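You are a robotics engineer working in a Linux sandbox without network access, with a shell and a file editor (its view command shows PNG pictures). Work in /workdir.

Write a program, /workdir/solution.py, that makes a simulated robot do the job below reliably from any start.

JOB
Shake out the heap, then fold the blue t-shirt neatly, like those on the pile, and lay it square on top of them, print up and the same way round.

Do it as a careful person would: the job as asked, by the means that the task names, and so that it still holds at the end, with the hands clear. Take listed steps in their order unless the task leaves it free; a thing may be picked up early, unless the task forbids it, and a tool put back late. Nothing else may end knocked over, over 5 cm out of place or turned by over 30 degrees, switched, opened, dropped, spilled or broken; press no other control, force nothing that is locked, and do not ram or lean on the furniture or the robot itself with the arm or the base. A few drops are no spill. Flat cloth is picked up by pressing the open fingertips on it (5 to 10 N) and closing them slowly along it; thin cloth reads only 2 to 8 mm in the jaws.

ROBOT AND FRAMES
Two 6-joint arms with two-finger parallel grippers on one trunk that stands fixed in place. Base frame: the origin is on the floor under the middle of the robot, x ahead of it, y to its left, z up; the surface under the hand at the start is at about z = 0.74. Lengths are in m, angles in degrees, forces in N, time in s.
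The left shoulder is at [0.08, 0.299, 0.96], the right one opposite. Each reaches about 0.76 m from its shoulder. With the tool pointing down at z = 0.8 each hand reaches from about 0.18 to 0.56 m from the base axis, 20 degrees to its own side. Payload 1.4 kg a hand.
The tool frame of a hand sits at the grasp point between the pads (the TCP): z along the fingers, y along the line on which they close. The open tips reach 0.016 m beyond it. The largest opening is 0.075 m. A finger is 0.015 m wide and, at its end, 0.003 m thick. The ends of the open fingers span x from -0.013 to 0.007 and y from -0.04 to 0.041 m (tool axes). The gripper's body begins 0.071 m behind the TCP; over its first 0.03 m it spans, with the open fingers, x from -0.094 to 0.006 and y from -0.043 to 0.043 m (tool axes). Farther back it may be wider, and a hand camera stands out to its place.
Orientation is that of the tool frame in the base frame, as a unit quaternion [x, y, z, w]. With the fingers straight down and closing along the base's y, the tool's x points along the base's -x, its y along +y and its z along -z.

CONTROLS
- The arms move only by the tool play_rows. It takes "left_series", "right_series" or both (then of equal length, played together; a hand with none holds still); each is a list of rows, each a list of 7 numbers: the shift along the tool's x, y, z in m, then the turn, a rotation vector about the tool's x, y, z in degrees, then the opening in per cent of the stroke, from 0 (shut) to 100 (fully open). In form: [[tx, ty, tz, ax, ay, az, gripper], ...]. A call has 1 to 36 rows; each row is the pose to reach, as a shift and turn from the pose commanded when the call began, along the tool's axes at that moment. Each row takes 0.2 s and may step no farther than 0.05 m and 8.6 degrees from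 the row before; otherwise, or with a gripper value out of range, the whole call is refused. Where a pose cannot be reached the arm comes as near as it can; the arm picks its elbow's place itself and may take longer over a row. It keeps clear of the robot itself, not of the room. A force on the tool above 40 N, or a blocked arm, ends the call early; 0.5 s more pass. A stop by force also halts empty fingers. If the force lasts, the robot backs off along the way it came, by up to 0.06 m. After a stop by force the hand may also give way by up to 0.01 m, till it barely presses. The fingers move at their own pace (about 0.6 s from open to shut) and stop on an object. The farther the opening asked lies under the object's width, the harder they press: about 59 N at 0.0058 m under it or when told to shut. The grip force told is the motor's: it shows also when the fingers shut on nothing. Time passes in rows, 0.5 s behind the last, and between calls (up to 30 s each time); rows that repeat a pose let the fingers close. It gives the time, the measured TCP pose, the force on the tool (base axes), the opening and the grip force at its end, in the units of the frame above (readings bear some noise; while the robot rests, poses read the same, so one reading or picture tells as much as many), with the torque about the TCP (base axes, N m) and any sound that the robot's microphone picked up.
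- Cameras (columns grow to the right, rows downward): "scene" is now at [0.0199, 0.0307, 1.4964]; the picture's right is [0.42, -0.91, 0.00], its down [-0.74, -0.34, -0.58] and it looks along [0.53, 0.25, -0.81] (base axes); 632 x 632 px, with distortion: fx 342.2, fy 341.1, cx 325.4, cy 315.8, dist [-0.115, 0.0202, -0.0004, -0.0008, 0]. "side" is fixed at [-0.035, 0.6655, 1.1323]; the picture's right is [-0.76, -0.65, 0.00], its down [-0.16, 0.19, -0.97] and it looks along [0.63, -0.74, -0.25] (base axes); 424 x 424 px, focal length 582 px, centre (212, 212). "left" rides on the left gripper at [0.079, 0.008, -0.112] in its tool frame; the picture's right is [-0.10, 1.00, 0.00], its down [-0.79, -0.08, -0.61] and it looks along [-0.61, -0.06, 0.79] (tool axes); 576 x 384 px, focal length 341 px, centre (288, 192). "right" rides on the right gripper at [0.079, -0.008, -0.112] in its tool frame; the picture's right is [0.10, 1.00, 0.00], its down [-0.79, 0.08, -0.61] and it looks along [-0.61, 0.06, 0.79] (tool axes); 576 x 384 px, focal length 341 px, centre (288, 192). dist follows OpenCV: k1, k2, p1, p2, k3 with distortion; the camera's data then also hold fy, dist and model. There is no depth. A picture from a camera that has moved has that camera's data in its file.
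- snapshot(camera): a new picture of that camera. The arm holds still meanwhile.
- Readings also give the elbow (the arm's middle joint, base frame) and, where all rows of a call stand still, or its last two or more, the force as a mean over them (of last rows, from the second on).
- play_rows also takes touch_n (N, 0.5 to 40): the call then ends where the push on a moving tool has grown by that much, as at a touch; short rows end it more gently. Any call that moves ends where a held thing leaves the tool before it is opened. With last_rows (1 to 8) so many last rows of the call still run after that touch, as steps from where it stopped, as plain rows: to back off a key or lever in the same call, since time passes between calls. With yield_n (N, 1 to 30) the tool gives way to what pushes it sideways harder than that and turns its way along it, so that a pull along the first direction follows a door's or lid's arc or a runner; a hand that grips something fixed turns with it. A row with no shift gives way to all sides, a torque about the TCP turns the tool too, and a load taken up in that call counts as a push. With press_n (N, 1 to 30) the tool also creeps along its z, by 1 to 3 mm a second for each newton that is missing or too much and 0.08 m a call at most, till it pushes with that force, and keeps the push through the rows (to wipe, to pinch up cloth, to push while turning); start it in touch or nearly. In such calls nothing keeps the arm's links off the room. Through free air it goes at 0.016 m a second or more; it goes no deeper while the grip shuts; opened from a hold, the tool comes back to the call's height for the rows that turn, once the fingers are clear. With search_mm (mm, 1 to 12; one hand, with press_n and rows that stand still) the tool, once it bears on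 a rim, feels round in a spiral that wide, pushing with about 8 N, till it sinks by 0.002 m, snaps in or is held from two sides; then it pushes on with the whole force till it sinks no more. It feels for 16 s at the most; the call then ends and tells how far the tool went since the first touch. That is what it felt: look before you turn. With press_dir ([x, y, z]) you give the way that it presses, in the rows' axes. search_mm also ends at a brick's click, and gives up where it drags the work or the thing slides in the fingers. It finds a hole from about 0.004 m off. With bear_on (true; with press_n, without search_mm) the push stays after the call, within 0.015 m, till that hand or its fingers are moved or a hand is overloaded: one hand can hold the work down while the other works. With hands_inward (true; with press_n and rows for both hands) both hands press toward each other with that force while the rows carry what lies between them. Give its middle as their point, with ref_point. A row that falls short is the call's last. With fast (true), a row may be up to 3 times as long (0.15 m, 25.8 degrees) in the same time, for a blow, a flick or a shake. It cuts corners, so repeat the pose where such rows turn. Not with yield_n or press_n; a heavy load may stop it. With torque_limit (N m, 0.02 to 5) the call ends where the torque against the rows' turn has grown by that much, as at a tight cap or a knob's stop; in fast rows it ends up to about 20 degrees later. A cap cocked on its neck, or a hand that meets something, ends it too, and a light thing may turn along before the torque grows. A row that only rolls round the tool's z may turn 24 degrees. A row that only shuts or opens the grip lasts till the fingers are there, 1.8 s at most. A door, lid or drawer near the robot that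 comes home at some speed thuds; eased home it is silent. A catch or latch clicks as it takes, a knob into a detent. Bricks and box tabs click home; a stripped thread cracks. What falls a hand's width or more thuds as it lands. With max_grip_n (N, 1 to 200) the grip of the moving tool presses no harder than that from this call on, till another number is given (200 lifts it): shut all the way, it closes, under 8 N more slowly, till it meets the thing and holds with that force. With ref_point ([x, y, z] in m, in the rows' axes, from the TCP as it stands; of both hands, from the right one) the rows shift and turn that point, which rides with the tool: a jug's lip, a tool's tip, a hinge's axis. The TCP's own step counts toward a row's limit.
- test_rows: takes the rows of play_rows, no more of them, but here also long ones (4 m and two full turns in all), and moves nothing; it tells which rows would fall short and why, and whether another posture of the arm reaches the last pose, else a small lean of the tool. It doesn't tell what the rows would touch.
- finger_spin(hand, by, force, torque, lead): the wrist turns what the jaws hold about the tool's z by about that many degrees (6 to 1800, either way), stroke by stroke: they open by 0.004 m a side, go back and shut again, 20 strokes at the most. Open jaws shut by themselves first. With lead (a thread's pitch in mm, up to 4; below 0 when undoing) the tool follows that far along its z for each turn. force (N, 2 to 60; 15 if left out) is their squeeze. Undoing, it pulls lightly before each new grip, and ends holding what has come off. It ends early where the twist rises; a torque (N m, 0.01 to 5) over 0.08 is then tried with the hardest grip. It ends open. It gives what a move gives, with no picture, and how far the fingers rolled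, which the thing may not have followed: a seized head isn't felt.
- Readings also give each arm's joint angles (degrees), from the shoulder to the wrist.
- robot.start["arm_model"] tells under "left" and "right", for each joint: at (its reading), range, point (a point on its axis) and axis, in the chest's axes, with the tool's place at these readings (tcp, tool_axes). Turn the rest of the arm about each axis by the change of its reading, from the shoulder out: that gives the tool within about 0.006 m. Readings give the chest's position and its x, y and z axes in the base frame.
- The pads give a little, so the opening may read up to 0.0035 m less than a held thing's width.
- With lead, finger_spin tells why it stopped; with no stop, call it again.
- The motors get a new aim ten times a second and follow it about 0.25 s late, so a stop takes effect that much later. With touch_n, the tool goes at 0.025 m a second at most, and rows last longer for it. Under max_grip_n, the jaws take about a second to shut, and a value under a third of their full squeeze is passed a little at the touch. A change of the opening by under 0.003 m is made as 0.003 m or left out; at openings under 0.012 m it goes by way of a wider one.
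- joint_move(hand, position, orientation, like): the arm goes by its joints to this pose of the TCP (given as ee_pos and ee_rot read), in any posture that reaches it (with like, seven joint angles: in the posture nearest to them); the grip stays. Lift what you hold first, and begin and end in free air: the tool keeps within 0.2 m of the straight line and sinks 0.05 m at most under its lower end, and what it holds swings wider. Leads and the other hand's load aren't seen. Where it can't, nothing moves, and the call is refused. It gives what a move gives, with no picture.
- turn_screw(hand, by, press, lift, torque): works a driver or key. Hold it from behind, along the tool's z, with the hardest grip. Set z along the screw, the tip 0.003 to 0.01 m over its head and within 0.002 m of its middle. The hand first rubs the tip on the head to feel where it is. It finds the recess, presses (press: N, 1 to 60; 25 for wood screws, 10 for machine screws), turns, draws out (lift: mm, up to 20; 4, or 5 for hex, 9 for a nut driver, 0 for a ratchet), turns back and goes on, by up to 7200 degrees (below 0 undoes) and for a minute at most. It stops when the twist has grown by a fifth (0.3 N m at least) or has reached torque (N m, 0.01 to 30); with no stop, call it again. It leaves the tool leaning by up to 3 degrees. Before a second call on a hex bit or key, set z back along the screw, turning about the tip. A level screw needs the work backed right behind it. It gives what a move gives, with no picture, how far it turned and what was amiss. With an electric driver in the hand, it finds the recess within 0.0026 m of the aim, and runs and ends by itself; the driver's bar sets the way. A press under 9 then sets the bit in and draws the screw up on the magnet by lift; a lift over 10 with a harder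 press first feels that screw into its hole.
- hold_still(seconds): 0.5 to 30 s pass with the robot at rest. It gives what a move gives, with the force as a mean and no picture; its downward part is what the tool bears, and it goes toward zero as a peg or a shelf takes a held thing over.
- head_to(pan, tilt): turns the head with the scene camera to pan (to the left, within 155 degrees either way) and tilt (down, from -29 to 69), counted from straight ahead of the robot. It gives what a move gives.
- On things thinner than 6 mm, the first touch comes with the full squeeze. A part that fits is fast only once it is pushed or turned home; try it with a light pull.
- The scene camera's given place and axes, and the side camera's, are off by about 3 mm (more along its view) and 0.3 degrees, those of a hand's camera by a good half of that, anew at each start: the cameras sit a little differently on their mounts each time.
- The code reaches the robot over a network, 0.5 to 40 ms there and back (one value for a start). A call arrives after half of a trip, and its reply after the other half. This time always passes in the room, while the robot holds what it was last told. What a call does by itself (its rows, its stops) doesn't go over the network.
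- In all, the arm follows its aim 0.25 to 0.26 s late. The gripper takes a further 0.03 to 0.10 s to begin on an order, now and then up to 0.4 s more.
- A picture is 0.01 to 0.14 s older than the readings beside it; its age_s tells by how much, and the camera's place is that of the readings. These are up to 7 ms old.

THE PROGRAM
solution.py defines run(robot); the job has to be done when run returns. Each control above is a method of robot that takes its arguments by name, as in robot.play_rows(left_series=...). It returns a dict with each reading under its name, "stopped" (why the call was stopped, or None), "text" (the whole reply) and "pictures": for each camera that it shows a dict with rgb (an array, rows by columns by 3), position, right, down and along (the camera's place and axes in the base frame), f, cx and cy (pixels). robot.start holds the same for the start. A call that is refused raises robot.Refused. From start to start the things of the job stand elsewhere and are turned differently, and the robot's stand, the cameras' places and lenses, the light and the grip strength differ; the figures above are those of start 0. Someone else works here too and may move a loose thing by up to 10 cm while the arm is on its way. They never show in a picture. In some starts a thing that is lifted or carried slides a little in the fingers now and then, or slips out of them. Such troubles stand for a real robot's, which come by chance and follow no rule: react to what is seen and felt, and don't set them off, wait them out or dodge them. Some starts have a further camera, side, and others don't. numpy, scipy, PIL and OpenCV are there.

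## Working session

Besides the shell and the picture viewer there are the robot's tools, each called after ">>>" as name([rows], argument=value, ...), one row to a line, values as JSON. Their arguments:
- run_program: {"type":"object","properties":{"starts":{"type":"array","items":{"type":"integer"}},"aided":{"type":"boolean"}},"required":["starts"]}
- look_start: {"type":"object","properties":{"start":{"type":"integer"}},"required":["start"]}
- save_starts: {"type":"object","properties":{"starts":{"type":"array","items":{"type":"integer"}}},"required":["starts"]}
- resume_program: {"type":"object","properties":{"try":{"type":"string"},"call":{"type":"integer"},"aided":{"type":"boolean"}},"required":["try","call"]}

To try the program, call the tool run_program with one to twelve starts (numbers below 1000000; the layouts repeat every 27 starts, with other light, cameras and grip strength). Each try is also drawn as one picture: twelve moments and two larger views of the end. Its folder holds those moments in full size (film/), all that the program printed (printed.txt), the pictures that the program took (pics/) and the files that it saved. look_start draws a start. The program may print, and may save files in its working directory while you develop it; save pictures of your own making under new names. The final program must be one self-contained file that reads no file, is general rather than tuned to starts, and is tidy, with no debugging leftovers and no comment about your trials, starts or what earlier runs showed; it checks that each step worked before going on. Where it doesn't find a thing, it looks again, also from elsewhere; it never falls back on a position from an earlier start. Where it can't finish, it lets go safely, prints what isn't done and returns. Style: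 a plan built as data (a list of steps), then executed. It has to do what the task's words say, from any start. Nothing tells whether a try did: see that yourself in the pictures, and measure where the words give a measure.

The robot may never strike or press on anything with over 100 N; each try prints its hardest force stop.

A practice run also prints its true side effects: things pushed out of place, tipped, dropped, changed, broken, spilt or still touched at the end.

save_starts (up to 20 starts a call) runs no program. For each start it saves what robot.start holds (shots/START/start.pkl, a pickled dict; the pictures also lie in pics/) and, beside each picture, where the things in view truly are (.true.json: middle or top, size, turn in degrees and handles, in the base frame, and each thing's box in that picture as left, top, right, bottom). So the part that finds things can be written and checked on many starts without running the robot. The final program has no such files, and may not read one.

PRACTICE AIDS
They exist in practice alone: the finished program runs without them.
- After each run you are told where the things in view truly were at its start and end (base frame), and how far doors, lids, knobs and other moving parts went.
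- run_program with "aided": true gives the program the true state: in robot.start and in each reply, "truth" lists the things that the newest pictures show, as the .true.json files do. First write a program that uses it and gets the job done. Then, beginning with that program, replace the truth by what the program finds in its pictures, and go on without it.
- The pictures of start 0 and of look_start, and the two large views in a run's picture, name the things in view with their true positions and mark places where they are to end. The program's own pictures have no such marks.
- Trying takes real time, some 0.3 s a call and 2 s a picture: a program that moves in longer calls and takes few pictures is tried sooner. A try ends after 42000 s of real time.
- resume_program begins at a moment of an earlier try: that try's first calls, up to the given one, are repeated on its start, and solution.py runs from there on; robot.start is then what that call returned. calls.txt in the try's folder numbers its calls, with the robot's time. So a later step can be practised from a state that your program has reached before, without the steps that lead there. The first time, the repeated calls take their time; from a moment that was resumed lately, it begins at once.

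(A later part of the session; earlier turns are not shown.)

```bash
cd /workdir && cat dev/p0_head.py dev/d_log.py dev/p1_arm.py
```

```text
import itertools
import math

import cv2
import numpy as np
from scipy import ndimage
from scipy.spatial.distance import cdist
from scipy.spatial.transform import Rotation

TABLE, PILE_TOP = 0.74, 0.793
FOLDED, BOARD = np.array([0.244, 0.215]), np.array([0.30, 0.25])
HANDS = ("left", "right")


import time, pickle, json, traceback
np.set_printoptions(precision=3, suppress=True, linewidth=200, legacy="1.25")
LOG = {"t0": time.time(), "n": 0, "moves": [], "looks": [], "time": 0, "limit": 170, "step": ""}
def log(*a):
    if a[0] == "STEP": LOG["step"] = a[1]
    with open("log.txt", "a") as f: print(*a, file=f)
class TimeUp(Exception): pass
class Counting:
    def __init__(s, r): s._r = r; s.start = r.start; s.Refused = r.Refused
    def __getattr__(s, name):
        def f(**kw):
            early = LOG["step"].startswith(("shake", "spread"))
            if early and LOG["time"] > LOG["limit"] and name == "snapshot": raise TimeUp()
            o = getattr(s._r, name)(**kw); LOG["n"] += 1; LOG["last"] = o; LOG["time"] = o.get("time", LOG["time"])
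            if name == "joint_move": log("  #%d joint_move" % LOG["n"], o["time"])
            return o
        return f
def log_move(arms, paths, chunk):
    r = arms.reading
    s = f"  #{LOG['n']} t={r['time']} real={time.time()-LOG['t0']:.0f} rows={len(chunk)}" + (f" STOP={r['stopped']}" if r['stopped'] else "")
    gap = min(arm_gaps(row.get('left', arms.pose['left'])[None, :6], row.get('right', arms.pose['right'])[None, :6])[0, 0] for row in chunk)
    if gap < 0.06: s += f" gap={gap:.3f}"
    for h in paths:
        s += f"\n      {h[0]} {arms.pose[h][:3]} y{arms.pose[h][3]:.0f} t{arms.pose[h][4]:.0f} b{arms.pose[h][5]:.0f} err={((arms.position(h)-arms.pose[h][:3])*1000).round().astype(int)} F={np.round(r[h+'_wrist_force']).astype(int)} w={arms.width(h)*1000:.1f}"
    extra = [l for l in r['text'].split('\n') if not l.startswith(('left_', 'right_', 'time', 'chest', 'head', 'left joints allow', 'right joints allow'))]
    if extra: s += f"\n      TEXT {extra}"
    log(s)
    LOG["moves"].append(dict(n=LOG['n'], rows=chunk, r={k: v for k, v in r.items() if k not in ('pictures', 'arm_model')}))
    pickle.dump(LOG["moves"], open("moves.pkl", "wb"))
def log_look(reply, tag=""):
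    t = [t for t in reply.get("truth", []) if t["name"] == "blue t-shirt"]
    log(f"  #{LOG['n']} LOOK {tag}", *([{k: v for k, v in t[0].items() if k not in ("name", "corners")}] if t else []))
    LOG["looks"].append(dict(n=LOG['n'], tag=tag, truth=reply.get("truth"), r={k: v for k, v in reply.items() if k not in ('pictures', 'text', 'arm_model', 'truth')}))
    pickle.dump(LOG["looks"], open("looks.pkl", "wb"))


class Trouble(Exception):
    """A step did not work out."""


def heading(vector):
    return math.degrees(math.atan2(vector[1], vector[0]))


def unit(angle):
    return np.array([math.cos(math.radians(angle)), math.sin(math.radians(angle))])


def wrap(angle):
    return (angle + 180) % 360 - 180


def distance(a, b):
    return float(np.linalg.norm(np.asarray(a) - b))


def to_base(origin, angle, points):
    """Points given along and to the left of a heading, in the base frame."""
    return origin + np.asarray(points) @ np.array([unit(angle), unit(angle + 90)])


def to_local(origin, angle, points):
    return (np.asarray(points) - origin) @ np.array([unit(angle), unit(angle + 90)]).T


# ---------------------------------------------------------------- arm geometry
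# A pose is (x, y, z, yaw, tilt, bank): the fingertips are at x, y, z and pinch a ridge that runs along the heading yaw.
# The fingers lean from straight down by tilt toward that heading, and by bank about the ridge to its left.

SHOULDER = {"left": np.array([0.06, 0.3, 0.96]), "right": np.array([0.06, -0.3, 0.96])}
UPPER_ARM, FOREARM, FOREARM_BEND = 0.264, math.hypot(0.245, 0.06), math.atan2(0.06, 0.245)
JOINT_LOW, JOINT_HIGH = np.array([-140, -60, 6, -82, 10, -110]), np.array([140, 110, 164, 82, 170, 110])
PLATE_LOW, PLATE_HIGH = np.array([-0.3, -0.42, 0.765]), np.array([0.157, 0.42, 0.842])
HAND_POINTS = np.array([[0, 0, -0.016], [-0.02, 0, -0.061], [-0.042, 0, -0.106], [-0.044, 0, -0.146], [0.079, 0, -0.128]])
RADII_AT_PLATE = np.array([0.04] * 4 + [0.069] * 2 + [0.033, 0.059, 0.059, 0.068, 0.058])
RADII_AT_ARM = np.array([0.075, 0.051, 0.051, 0.051, 0.03, 0.064, 0.025, 0.028, 0.039, 0.044, 0.008])
PINCH_REACH, FINGERTIP = 0.675, 0.016


def tool_axes(poses):
    return Rotation.from_euler("ZXY", poses[..., [3, 5, 4]] * [1, 1, -1] + [0, 0, 180], degrees=True).as_matrix()


def tool_frame(pose):
    """Place and axes of the tool frame at a pose."""
    axes = tool_axes(pose)
    return pose[:3] - FINGERTIP * axes[:, 2], axes


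def turn_between(a, b):
    """The most that the tool turns while its angles change evenly from one pose to another."""
    yaw, tilt, bank = (b - a)[3:6]
    return math.sqrt(yaw**2 + tilt**2 + bank**2 + max(0, *(-2 * yaw * tilt * math.sin(math.radians(pose[5])) for pose in (a, b))))


def solve_arm(hand, poses):
    """Joint angles, spare reach, and points along the forearm and hand."""
    axes = tool_axes(poses)
    x, y, z = np.moveaxis(axes, -1, 0)
    wrist = poses[:, :3] - 0.1823 * z - 0.044 * x - SHOULDER[hand]
    swing = np.arctan2(wrist[:, 1], wrist[:, 0])
    out, up = np.stack([np.cos(swing), np.sin(swing), 0 * swing], axis=-1), np.array([0.0, 0.0, 1.0])
    aside = np.arcsin(np.clip(z[:, 1] * out[:, 0] - z[:, 0] * out[:, 1], -1, 1))
    pitch = np.arctan2(-z[:, 2], (z * out).sum(axis=1))
    r, h = (wrist * out).sum(axis=1) - 0.02 - 0.074 * np.cos(pitch), wrist[:, 2] + 0.074 * np.sin(pitch)
    d = np.clip(np.hypot(r, h), 0.02, UPPER_ARM + FOREARM - 1e-6)
    upper = np.arctan2(h, r) + np.arccos((UPPER_ARM**2 + d * d - FOREARM**2) / (2 * UPPER_ARM * d))
    fore = upper - np.arccos((d * d - UPPER_ARM**2 - FOREARM**2) / (2 * UPPER_ARM * FOREARM)) - FOREARM_BEND
    level = -out * np.sin(pitch)[:, None] - up * np.cos(pitch)[:, None]
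    roll = np.arctan2(-(y * level).sum(axis=1), (x * level).sum(axis=1))
    joints = np.degrees(np.stack([swing, np.pi / 2 - upper, upper - fore, pitch + fore, np.pi / 2 + aside, roll], axis=-1))
    elbow = out * (0.02 + UPPER_ARM * np.cos(upper))[:, None] + up * UPPER_ARM * np.sin(upper)[:, None]
    forearm_end = out * (r + 0.02)[:, None] + up * h[:, None]
    arm = np.stack([elbow + t * (forearm_end - elbow) for t in (0, 0.25, 0.5, 0.75, 1)] + [wrist], axis=1)
    points = np.concatenate([SHOULDER[hand] + arm, poses[:, None, :3] + np.einsum("kj,nij->nki", HAND_POINTS, axes)], axis=1)
    return joints, UPPER_ARM + FOREARM - np.hypot(r, h), points


def arm_gaps(left_poses, right_poses):
    """The gap between the arms for each left pose (rows) with each right pose (columns)."""
    left, right = solve_arm("left", left_poses)[2], solve_arm("right", right_poses)[2]
    gaps = cdist(left.reshape(-1, 3), right.reshape(-1, 3)).reshape(*left.shape[:2], *right.shape[:2])
    return (gaps - RADII_AT_ARM[:, None, None] - RADII_AT_ARM).min(axis=(1, 3))


TURNS = np.array(sorted(((0, 0, 0, yaw, tilt, 0) for yaw in range(-120, 121, 6) for tilt in range(-120, 121, 3)), key=np.linalg.norm), float)
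BANKED_TURNS = np.array(sorted(((0, 0, 0, *turn) for turn in itertools.product(range(-60, 61, 6), repeat=3)), key=np.linalg.norm), float)


def facing(hand, point, z, tilt=8.0, yaw=None):
    """A pose over a point with the hand facing away from its shoulder, or turned from there toward yaw."""
    away = heading(np.asarray(point[:2]) - SHOULDER[hand][:2])
    return np.array([point[0], point[1], z, away + (0 if yaw is None else np.clip(yaw - away, -95, 95)), tilt, 0])


def leaning(hand, point, z, lean, yaw):
    """A pose over a point with the fingers leaning away from the shoulder and their ridge along yaw."""
    along, left = math.sin(math.radians(lean)) * unit(heading(point - SHOULDER[hand][:2]) - yaw)
    return np.array([*point, z, yaw, math.degrees(math.asin(along)), heading([math.cos(math.radians(lean)), left])])


# ---------------------------------------------------------------- moving

class Arms:
    """Plays paths of poses and keeps track of what each hand was last told."""

    def __init__(self, robot):
        self.robot, self.reading = robot, robot.start
        self.pose, self.frame, self.unsure, self.pile = {}, {}, set(), None
        self.opening = {hand: 100.0 if self.width(hand) > 0.01 else 0.0 for hand in HANDS}
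        for hand in HANDS:
            self.adopt_reading(hand)

    def position(self, hand):
        return self.reading[hand + "_ee_pos"] + Rotation.from_quat(self.reading[hand + "_ee_rot"]).apply([0, 0, FINGERTIP])

    def width(self, hand):
        return self.reading[hand + "_gripper_width"]

    def holds(self, hand):
        return self.opening[hand] < 10 and self.width(hand) > 0.0007

    def adopt_reading(self, hand):
        turn = Rotation.from_quat(self.reading[hand + "_ee_rot"])
        yaw, bank, pitch = turn.as_euler("ZXY", degrees=True)
        self.pose[hand] = np.array([*self.position(hand), yaw, wrap(180 - pitch), bank])
        self.frame[hand] = (np.array(self.reading[hand + "_ee_pos"]), turn.as_matrix())
        self.unsure.add(hand)

    def anchor(self, hand):
        """Tells a hand its pose outright, so that later shifts start from a known place."""
        place, axes = self.frame[hand]
        self.reading = self.robot.joint_move(hand=hand, position=place.tolist(), orientation=Rotation.from_matrix(axes).as_quat().tolist())
        self.unsure.discard(hand)

    def allowed(self, hand, poses):
        """Which poses are in reach and keep the hand off table, pile, base plate and its own shoulder."""
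        joints, spare, points = solve_arm(hand, poses)
        to_plate = np.linalg.norm(points - np.clip(points, PLATE_LOW, PLATE_HIGH), axis=-1) - RADII_AT_PLATE
        camera = points[:, -1, 2] + np.maximum(TABLE - poses[:, 2], 0)
        over_pile = self.pile is not None and np.all(np.abs(to_local(*self.pile, points[:, -1, :2])) < FOLDED / 2 + 0.04, axis=1)
        return ((spare > 0.006) & (np.abs(poses[:, 4] - 55) < 71) & (np.abs(poses[:, 5]) < 85) & np.all((joints > JOINT_LOW) & (joints < JOINT_HIGH), axis=1)
                & (to_plate.min(axis=1) > 0.008) & (camera > np.where(over_pile, PILE_TOP, TABLE) + 0.038)
                & (np.linalg.norm(points[:, 4:] - SHOULDER[hand], axis=-1).min(axis=1) > 0.12))

    def near_poses(self, hand, pose, count):
        """Some allowed poses at this place, the least turned first; if there are none, at the nearest place with some."""
        pose, turns = np.array(pose, float), BANKED_TURNS if abs(pose[5]) > 5 else TURNS
        for _ in range(40):
            options = np.empty((0, 6))
            for some in np.split(turns, [200, 1000]):
                options = np.vstack([options, (pose + some)[self.allowed(hand, pose + some)]])
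                if len(options) >= count:
                    break
            if len(options):
                return options[:count]
            away = pose[:2] - SHOULDER[hand][:2]
            pose[:2] += 0.006 * (-away / np.linalg.norm(away) if np.linalg.norm(away) > 0.5 else unit(0))
        raise Trouble(f"the {hand} hand cannot reach its place")

    def resolved(self, wishes):
        """Allowed poses near the wished ones that keep the arms apart, and the gap between the arms."""
        poses = {hand: np.array(wishes.get(hand, self.pose[hand]), float)[None] for hand in HANDS}
        if all(self.allowed(hand, poses[hand])[0] for hand in wishes) and arm_gaps(*poses.values()) > 0.035:
            return {hand: poses[hand][0] for hand in wishes}, 0.035
        for count, stride in ((6, 1), (60, 1), (300, 5)):
            left, right = (self.near_poses(hand, poses[hand][0], count)[::stride] if hand in wishes else poses[hand] for hand in HANDS)
            gaps = arm_gaps(left, right)
            if gaps.max() > 0.035:
                break
        turned = [np.linalg.norm((some - poses[hand])[:, 3:], axis=1) for hand, some in zip(HANDS, (left, right))]
        cost = np.hypot(turned[0][:, None], turned[1]) + 3000 * np.maximum(0.035 - gaps, 0)
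        i, j = np.unravel_index(np.argmin(cost), cost.shape)
        return {hand: pose for hand, pose in zip(HANDS, (left[i], right[j])) if hand in wishes}, gaps[i, j]

    def rows_through(self, paths, step, turn):
        """Pose and opening of each hand, row by row, along waypoints (pose, opening); None keeps what was."""
        def needed(a, b):
            return max(1, *(math.ceil(max(distance(a[hand][:3], b[hand][:3]) / step, turn_between(a[hand], b[hand]) / turn) - 0.03)
                            for hand in a))

        def settled(row):
            poses = self.resolved({hand: state[:6] for hand, state in row.items()})[0]
            return {hand: np.append(poses[hand], row[hand][6]) for hand in row}

        def between(a, b, count):
            return [{hand: a[hand] + (b[hand] - a[hand]) * k / count for hand in a} for k in range(1, count + 1)]

        rows = [{hand: np.append(self.pose[hand], self.opening[hand]) for hand in paths}]
        for waypoint in zip(*paths.values()):
            goal = {hand: np.append(rows[-1][hand][:6] if pose is None else pose, rows[-1][hand][6] if opening is None else opening)
                    for hand, (pose, opening) in zip(paths, waypoint)}
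            if all(pose is None for pose, _ in waypoint):
                rows.append(goal)
                continue
            goal = settled(goal)
            for row in [settled(row) for row in between(rows[-1], goal, needed(rows[-1], goal))[:-1]] + [goal]:
                rows += between(rows[-1], row, needed(rows[-1], row))
        return rows[1:]

    def play(self, paths, speed=0.225):
        """Moves the named hands together through their waypoints."""
        fast = speed > 0.24
        rows = self.rows_through(paths, speed * 0.2, min(24.0, 34 * speed) if fast else 8.0)
        shortfalls = 0
        while rows:
            played = self.play_rows(rows[:36], fast)
            rows = rows[played:]
            if self.reading["stopped"]:
                raise Trouble(self.reading["stopped"])
            if "out of reach" in self.reading["text"]:
                shortfalls += 1
                if shortfalls > 4:
                    raise Trouble("an arm keeps falling short of its path")
                if rows:
                    rows[:1] = self.rows_through({hand: [(state[:6], state[6])] for hand, state in rows[0].items()},
                                                 speed * 0.2, 8.0)

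    def play_rows(self, rows, fast):
        """Plays rows in one call and returns how many of them were played."""
        series = {}
        for hand in rows[0]:
            origin, axes = self.frame[hand]
            series[hand + "_series"] = [
                [*((tool_frame(row[hand])[0] - origin) @ axes).tolist(),
                 *Rotation.from_matrix(axes.T @ tool_axes(row[hand])).as_rotvec(degrees=True).tolist(),
                 float(np.clip(row[hand][6], 0, 100))] for row in rows]
        self.reading = self.robot.play_rows(**series, fast=fast)
        cut_short = self.reading["stopped"] or "out of reach" in self.reading["text"]
        last = len(rows) - 1
        if cut_short:
            last = int(np.argmin([sum(distance(row[hand][:3], self.position(hand)) for hand in row) for row in rows]))
        for hand, state in rows[last].items():
            self.pose[hand], self.opening[hand], self.frame[hand] = state[:6].copy(), state[6], tool_frame(state)
        log_move(self, rows[0], rows)  # DEV
        if cut_short:
            for hand in rows[0]:
                self.adopt_reading(hand)
        return last + 1

    def shifted(self, hand, up=0.0, back=0.0):
        """The hand's pose, raised and drawn back along the fingers."""
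        return self.pose[hand] + [*([0, 0, up] - back * tool_axes(self.pose[hand])[:, 2]), 0, 0, 0]
```

```bash
cd /workdir && cat dev/p2_see.py
```

```text
# ---------------------------------------------------------------- seeing

CELL, CORNER, CELLS = 0.002, np.array([0.1, -0.7]), (500, 750)
GRID = CORNER + CELL * np.stack(np.indices(CELLS), axis=-1)


def project(camera, points):
    """Pixel columns and rows of points in the base frame."""
    ray = np.asarray(points, float) - camera["position"]
    depth = np.maximum(ray @ camera["along"], 1e-3)
    x, y = ray @ camera["right"] / depth, ray @ camera["down"] / depth
    k1, k2, p1, p2, k3 = camera.get("dist", np.zeros(5))
    r2 = np.minimum(x * x + y * y, 4.0)
    scale = 1 + r2 * (k1 + r2 * (k2 + r2 * k3))
    x, y = x * scale + 2 * p1 * x * y + p2 * (r2 + 2 * x * x), y * scale + p1 * (r2 + 2 * y * y) + 2 * p2 * x * y
    return np.stack([camera["f"] * x + camera["cx"], camera.get("fy", camera["f"]) * y + camera["cy"]], axis=-1)


def sample(camera, points):
    pixels = project(camera, points).astype(np.float32)
    picture = cv2.GaussianBlur(np.ascontiguousarray(camera["rgb"]).astype(np.float32), (0, 0), 0.6)
    return cv2.remap(picture, pixels[..., 0], pixels[..., 1], cv2.INTER_LINEAR)


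def white_balance(camera):
    """Gains that give the green table top its standard colour."""
    colours = sample(camera, np.dstack([GRID, np.full(CELLS, TABLE)])[100:340:4, 250:600:4]).reshape(-1, 3)
    greens = colours[(colours[:, 1] > colours[:, 0]) & (colours[:, 1] > 1.05 * colours[:, 2])]
    return np.array([120.0, 148.0, 118.0]) / np.median(greens, axis=0) if len(greens) > 200 else np.ones(3)


def colours_at(camera, points):
    """Masks of blue cloth, yellow print, white and green table top over a sheet of points."""
    r, g, b = np.moveaxis(sample(camera, points) * white_balance(camera), -1, 0)
    green = (g > 1.1 * r) & (g > 1.06 * b) & (g > 35)
    return {"blue": (b > 1.04 * g) & (b > 1.28 * r) & (b > 22),
            "yellow": (r > 1.5 * b) & (g > 1.45 * b) & (r > 0.82 * g) & (r > 80),
            "white": (g < 1.1 * r) & (np.minimum(np.minimum(r, g), b) > 105),
            "green": green}


def from_above(camera, z):
    return colours_at(camera, np.dstack([GRID, np.full(CELLS, z)]))


def disc(radius):
    size = 2 * round(radius / CELL) + 1
    return cv2.getStructuringElement(cv2.MORPH_ELLIPSE, (size, size))


def morph(mask, operation, radius):
    return cv2.morphologyEx(mask.astype(np.uint8), operation, disc(radius)) > 0


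def area(mask):
    return mask.sum() * CELL**2


def patches(mask, least=0.002):
    """The connected parts of a mask with at least this area, largest first, their holes filled."""
    labels, count = ndimage.label(mask)
    sizes = np.bincount(labels.ravel(), minlength=count + 1)[1:] * CELL**2
    return [ndimage.binary_fill_holes(labels == k + 1) for k in np.argsort(-sizes) if sizes[k] >= least]


def hull(mask):
    filled = np.zeros(CELLS, np.uint8)
    cv2.fillConvexPoly(filled, cv2.convexHull(cv2.findNonZero(mask.astype(np.uint8))), 1)
    return filled > 0


class Shape:
    """A region of the table as seen from above."""

    def __init__(self, mask):
        self.mask, self.points, self.area = mask, GRID[mask], area(mask)
        inside, outside = (cv2.distanceTransform(m.astype(np.uint8), cv2.DIST_L2, 5) for m in (mask, ~mask))
        self.field = CELL * np.where(mask, inside - 0.5, 0.5 - outside)
        contours = cv2.findContours(mask.astype(np.uint8), cv2.RETR_EXTERNAL, cv2.CHAIN_APPROX_NONE)[0]
        self.outline = CORNER + CELL * max(contours, key=len)[:, 0, ::-1]  # has the region on its left

    def depth(self, points):
        """How far inside the region points lie; below zero outside."""
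        cells = (np.asarray(points) - CORNER) / CELL
        return ndimage.map_coordinates(self.field, cells.reshape(-1, 2).T, order=1, mode="nearest").reshape(cells.shape[:-1])

    def tip_at(self, point, radius=0.042):
        """A place to pinch, just inside the outline at a point."""
        return self.points[np.linalg.norm(self.points - point, axis=1) < radius].mean(axis=0)

    def tip_near(self, point):
        return self.tip_at(self.outline[np.argmin(np.linalg.norm(self.outline - point, axis=1))])

    def tip_toward(self, angle):
        return self.tip_at(self.points[np.argmax(self.points @ unit(angle))])

    def far_cuff(self, angle):
        """A cuff at the far end toward a heading, known by the armpit's notch beside it, or None.

        Returns its corner, and 1 if the shoulder goes on to the left from there, else -1.
        """
        cover = cv2.filter2D(self.mask.astype(np.float32), -1, disc(0.032) / disc(0.032).sum())
        bulge = 0.52 - cover[tuple(np.round((self.outline - CORNER) / CELL).astype(int).T)]
        short = (self.outline @ unit(angle)).max() - self.outline @ unit(angle)
        found = []
        for k in np.flatnonzero((bulge == ndimage.maximum_filter1d(bulge, 25, mode="wrap")) & (bulge > 0.07) & (short < 0.04)):
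            near = (k + np.arange(-90, 91)) % len(bulge)
            apart = np.linalg.norm(self.outline[near] - self.outline[k], axis=1)
            notch = (0.01 - bulge[near]).clip(0, 0.16) * (short[near] < 0.17) * np.exp(-((apart - 0.11) / 0.05) ** 2)
            found.append((min(bulge[k], 0.2) * notch.max(), k, 1 if np.argmax(notch) < 90 else -1))
        score, k, side = max(found, default=(0, 0, 0))
        log("  cuff score %.4f" % score, self.outline[k], side)  # DEV
        return (self.outline[k], side) if score > 0.009 else None

    def collar_heading(self, sun, near_angle):
        """The heading from the middle of the print to the dip between the collar's two peaks."""
        turns, reaches = np.arange(-45, 46), np.arange(0.12, 0.22, 0.001)
        rays = sun + reaches[:, None, None] * np.array([unit(near_angle + turn) for turn in turns])
        reach = (self.depth(rays) / CELL + 0.5).clip(0, 1).sum(axis=0) * 0.001
        pattern = np.interp(np.abs(np.arange(-27, 28)), [0, 10, 18, 22, 27], [0.157, 0.162, 0.183, 0.177, 0.176])
        bend = np.vander(np.linspace(-1, 1, len(pattern)), 3)
        pattern -= bend @ np.linalg.lstsq(bend, pattern, rcond=None)[0]
        match = np.correlate(reach, pattern) / (pattern @ pattern) - (turns[27:-27] / 30) ** 2
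        log("  collar match %.2f turn %d" % (match.max(), turns[27:-27][np.argmax(match)]))  # DEV
        return near_angle + turns[27:-27][np.argmax(match)]

    def box(self, near_angle):
        """Middle, heading and size of the rectangle that fits best, turned about like near_angle."""
        angles = near_angle + np.arange(-45, 45, 0.5)
        spans = [np.percentile(to_local(0, angle, self.outline), [4, 96], axis=0) for angle in angles]
        gaps = [np.abs(to_local(0, angle, self.outline)[:, None] - span).min(axis=(1, 2)).clip(max=0.01).mean()
                for angle, span in zip(angles, spans)]
        best = int(np.argmin(gaps))
        return to_base(0, angles[best], spans[best].mean(axis=0)), angles[best], spans[best][1] - spans[best][0] + CELL


def cloth_in(colours, free):
    """Blue cloth together with its print."""
    large_white = morph(morph(colours["white"], cv2.MORPH_OPEN, 0.022), cv2.MORPH_DILATE, 0.02)
    ink = colours["yellow"] | (colours["white"] & free & ~large_white)
    return morph(colours["blue"] | (morph(colours["blue"] | ink, cv2.MORPH_CLOSE, 0.008) & morph(ink, cv2.MORPH_DILATE, 0.008)),
                 cv2.MORPH_OPEN, 0.003)


def slack_between(camera, left, right):
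    """By how much the cloth that hangs between two points is longer than their span."""
    drop = np.arange(-0.05, 0.35, 0.003)
    colours = colours_at(camera, (left + right) / 2 - drop[:, None, None] * [0, 0, 1])
    span, sag = distance(left, right), drop[np.argmax(colours["blue"] | colours["yellow"])]
    return math.hypot(span, 2 * max(sag, 0)) - span


class Table:
    """The table top, the pile on it and the free room beside the pile."""

    def __init__(self, camera):
        colours = from_above(camera, TABLE)
        greens = patches(morph(colours["green"], cv2.MORPH_OPEN, 0.004), 0.1)
        if not greens:
            raise Trouble("the table is not in sight")
        self.top = hull(greens[0])
        self.top_depth = Shape(self.top).depth
        self.pile = self.find_pile(camera)
        taken = morph(self.top & colours["white"], cv2.MORPH_OPEN, 0.003)
        cloth = morph(cloth_in(colours, False) & self.top, cv2.MORPH_DILATE, 0.006)
        open_top = morph((colours["green"] | cloth) & self.top & ~taken, cv2.MORPH_OPEN, 0.004)
        self.board = np.all(np.abs(to_local(*self.pile, GRID) + [0.008, 0]) < BOARD / 2 + 0.004, axis=-1)
        behind_pile = np.all(np.abs(to_local(*self.pile, GRID)) < BOARD / 2 + 0.07, axis=-1) & ~colours["green"]
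        self.taken = self.board | (behind_pile & hull(self.pile_seen(cloth)))
        self.free = Shape(patches(open_top | self.taken, 0.1)[0] & ~self.taken)

    def pile_seen(self, cloth):
        return min(patches(cloth, 0.015), key=lambda patch: np.linalg.norm(GRID[patch].mean(axis=0) - self.pile[0]))

    def find_pile(self, camera):
        """Middle and collar heading of the stack of blue cloth that has a white board round it."""
        colours, found = from_above(camera, PILE_TOP - 0.021), []
        for patch in patches(cloth_in(colours, False) & morph(self.top, cv2.MORPH_DILATE, 0.03), 0.03):
            rim = morph(patch, cv2.MORPH_DILATE, 0.02) & ~patch
            sun = colours["yellow"] & patch
            if colours["white"][rim].mean() > 0.2 and area(sun) > 0.002:
                shape = Shape(patch)
                middle, angle, size = shape.box(heading(shape.points.mean(axis=0) - GRID[sun].mean(axis=0)))
                if np.all(np.abs(size - FOLDED) < 0.04):
                    found.append((middle + 0.002 * unit(angle), angle))
        if not found:
            raise Trouble("the pile is not in sight")
        return found[0]

    def shirt(self, camera, z=TABLE + 0.004):
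        """The loose shirt, with the middle of the sun in its print if that shows."""
        colours = from_above(camera, z)
        room = morph(self.top, cv2.MORPH_DILATE, 0.03) & ~morph(self.taken, cv2.MORPH_DILATE, 0.004)
        parts = patches(cloth_in(colours, self.free.field > 0.012) & room, 0.008)
        parts = [part for part in parts if self.top[part].mean() > 0.5]
        if not parts:
            raise Trouble("the shirt is not in sight")
        shirt = Shape(parts[0])
        sun = morph(colours["yellow"] & shirt.mask, cv2.MORPH_CLOSE, 0.008)
        shirt.sun, shirt.sun_area = GRID[sun].mean(axis=0) if area(sun) > 0.001 else None, area(sun)
        return shirt


class Template:
    """Stretches of outline that have the cloth on their left."""

    def __init__(self, *stretches):
        points, normals = [], []
        for a, b in np.array([pair for corners in stretches for pair in zip(corners, corners[1:])]):
            count = max(2, round(np.linalg.norm(b - a) / 0.012))
            points += [a + (b - a) * (k + 0.5) / count for k in range(count)]
            normals += [unit(heading(b - a) + 90)] * count
        self.points, self.inward = np.array(points), np.array(normals)

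    def misfit(self, shape, placings):
        """The mean gap, each at most 0.015 m, between outline and template for rows of (x, y, angle)."""
        turn, gap = np.radians(placings[:, 2:]), 0.0
        for offset in (-0.006, 0.006):
            x, y = (self.points + offset * self.inward).T
            placed = np.stack([x * np.cos(turn) - y * np.sin(turn), x * np.sin(turn) + y * np.cos(turn)], axis=-1)
            gap = gap + np.abs(shape.depth(placings[:, None, :2] + placed) - offset) / 2
        return np.minimum(gap, 0.015).mean(axis=1)

    def fit(self, shape, near_angle):
        """Misfit and placing of the best match that is turned about like near_angle."""
        def placings(middles, angles):
            return np.vstack([np.column_stack([middles - to_base(0, angle, pivot), np.full(len(middles), angle)]) for angle in angles])

        pivot, found = self.points.mean(axis=0), []
        middles = GRID[::6, ::6][shape.field[::6, ::6] > 0.02]
        trials = placings(middles, near_angle + np.arange(-36, 37, 6.0))
        for best in trials[np.argsort(self.misfit(shape, trials))[:4]]:
            for size in (1.0, 1.0, 0.5, 0.5, 0.25, 0.25, 0.12):
                trials = placings(to_base(best[:2], best[2], pivot) + 0.005 * size * (np.array(list(np.ndindex(3, 3))) - 1),
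                                  best[2] + 2.5 * size * np.array([-1, 0, 1]))
                scores = self.misfit(shape, trials)
                best = trials[np.argmin(scores)]
            found.append((float(scores.min()), Placing(best[:2], best[2])))
        return min(found, key=lambda match: match[0])


class Placing:
    """Where the shirt's own coordinates (down from the collar, out to one side) lie on the table."""

    def __init__(self, origin, angle, side=1):
        self.origin, self.angle, self.side = np.array(origin), float(angle), float(side)

    def at(self, points):
        return to_base(self.origin, self.angle, np.asarray(points) * [1, self.side])

    def own(self, points):
        return to_local(self.origin, self.angle, points) * [1, self.side]


BACK_NECK, COLLAR, SEAM = (0.02, 0.0), (0.0, 0.057), (0.04, 0.152)
CUFF_TOP, CUFF_LOW, ARMPIT, HEM = (0.125, 0.262), (0.21, 0.2), (0.195, 0.17), (0.47, 0.17)
LENGTH, HALF_WIDTH = HEM
BODY = Template([(0.3, -HALF_WIDTH), (LENGTH, -HALF_WIDTH), HEM, (0.3, HALF_WIDTH)])
HALF_OUTLINE = [HEM, ARMPIT, CUFF_LOW, CUFF_TOP, SEAM, COLLAR, BACK_NECK]
WHOLE = Template(HALF_OUTLINE + [(down, -out) for down, out in HALF_OUTLINE[-2::-1]] + [HEM])
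SUN = (0.175, 0.0)
NEAR_PART = Template([(0.027, 0.12), COLLAR, BACK_NECK, (0.0, -0.057), (0.036, -0.14)],
                     [(0.24, -HALF_WIDTH), (LENGTH, -HALF_WIDTH), (LENGTH, 0.08)])
```

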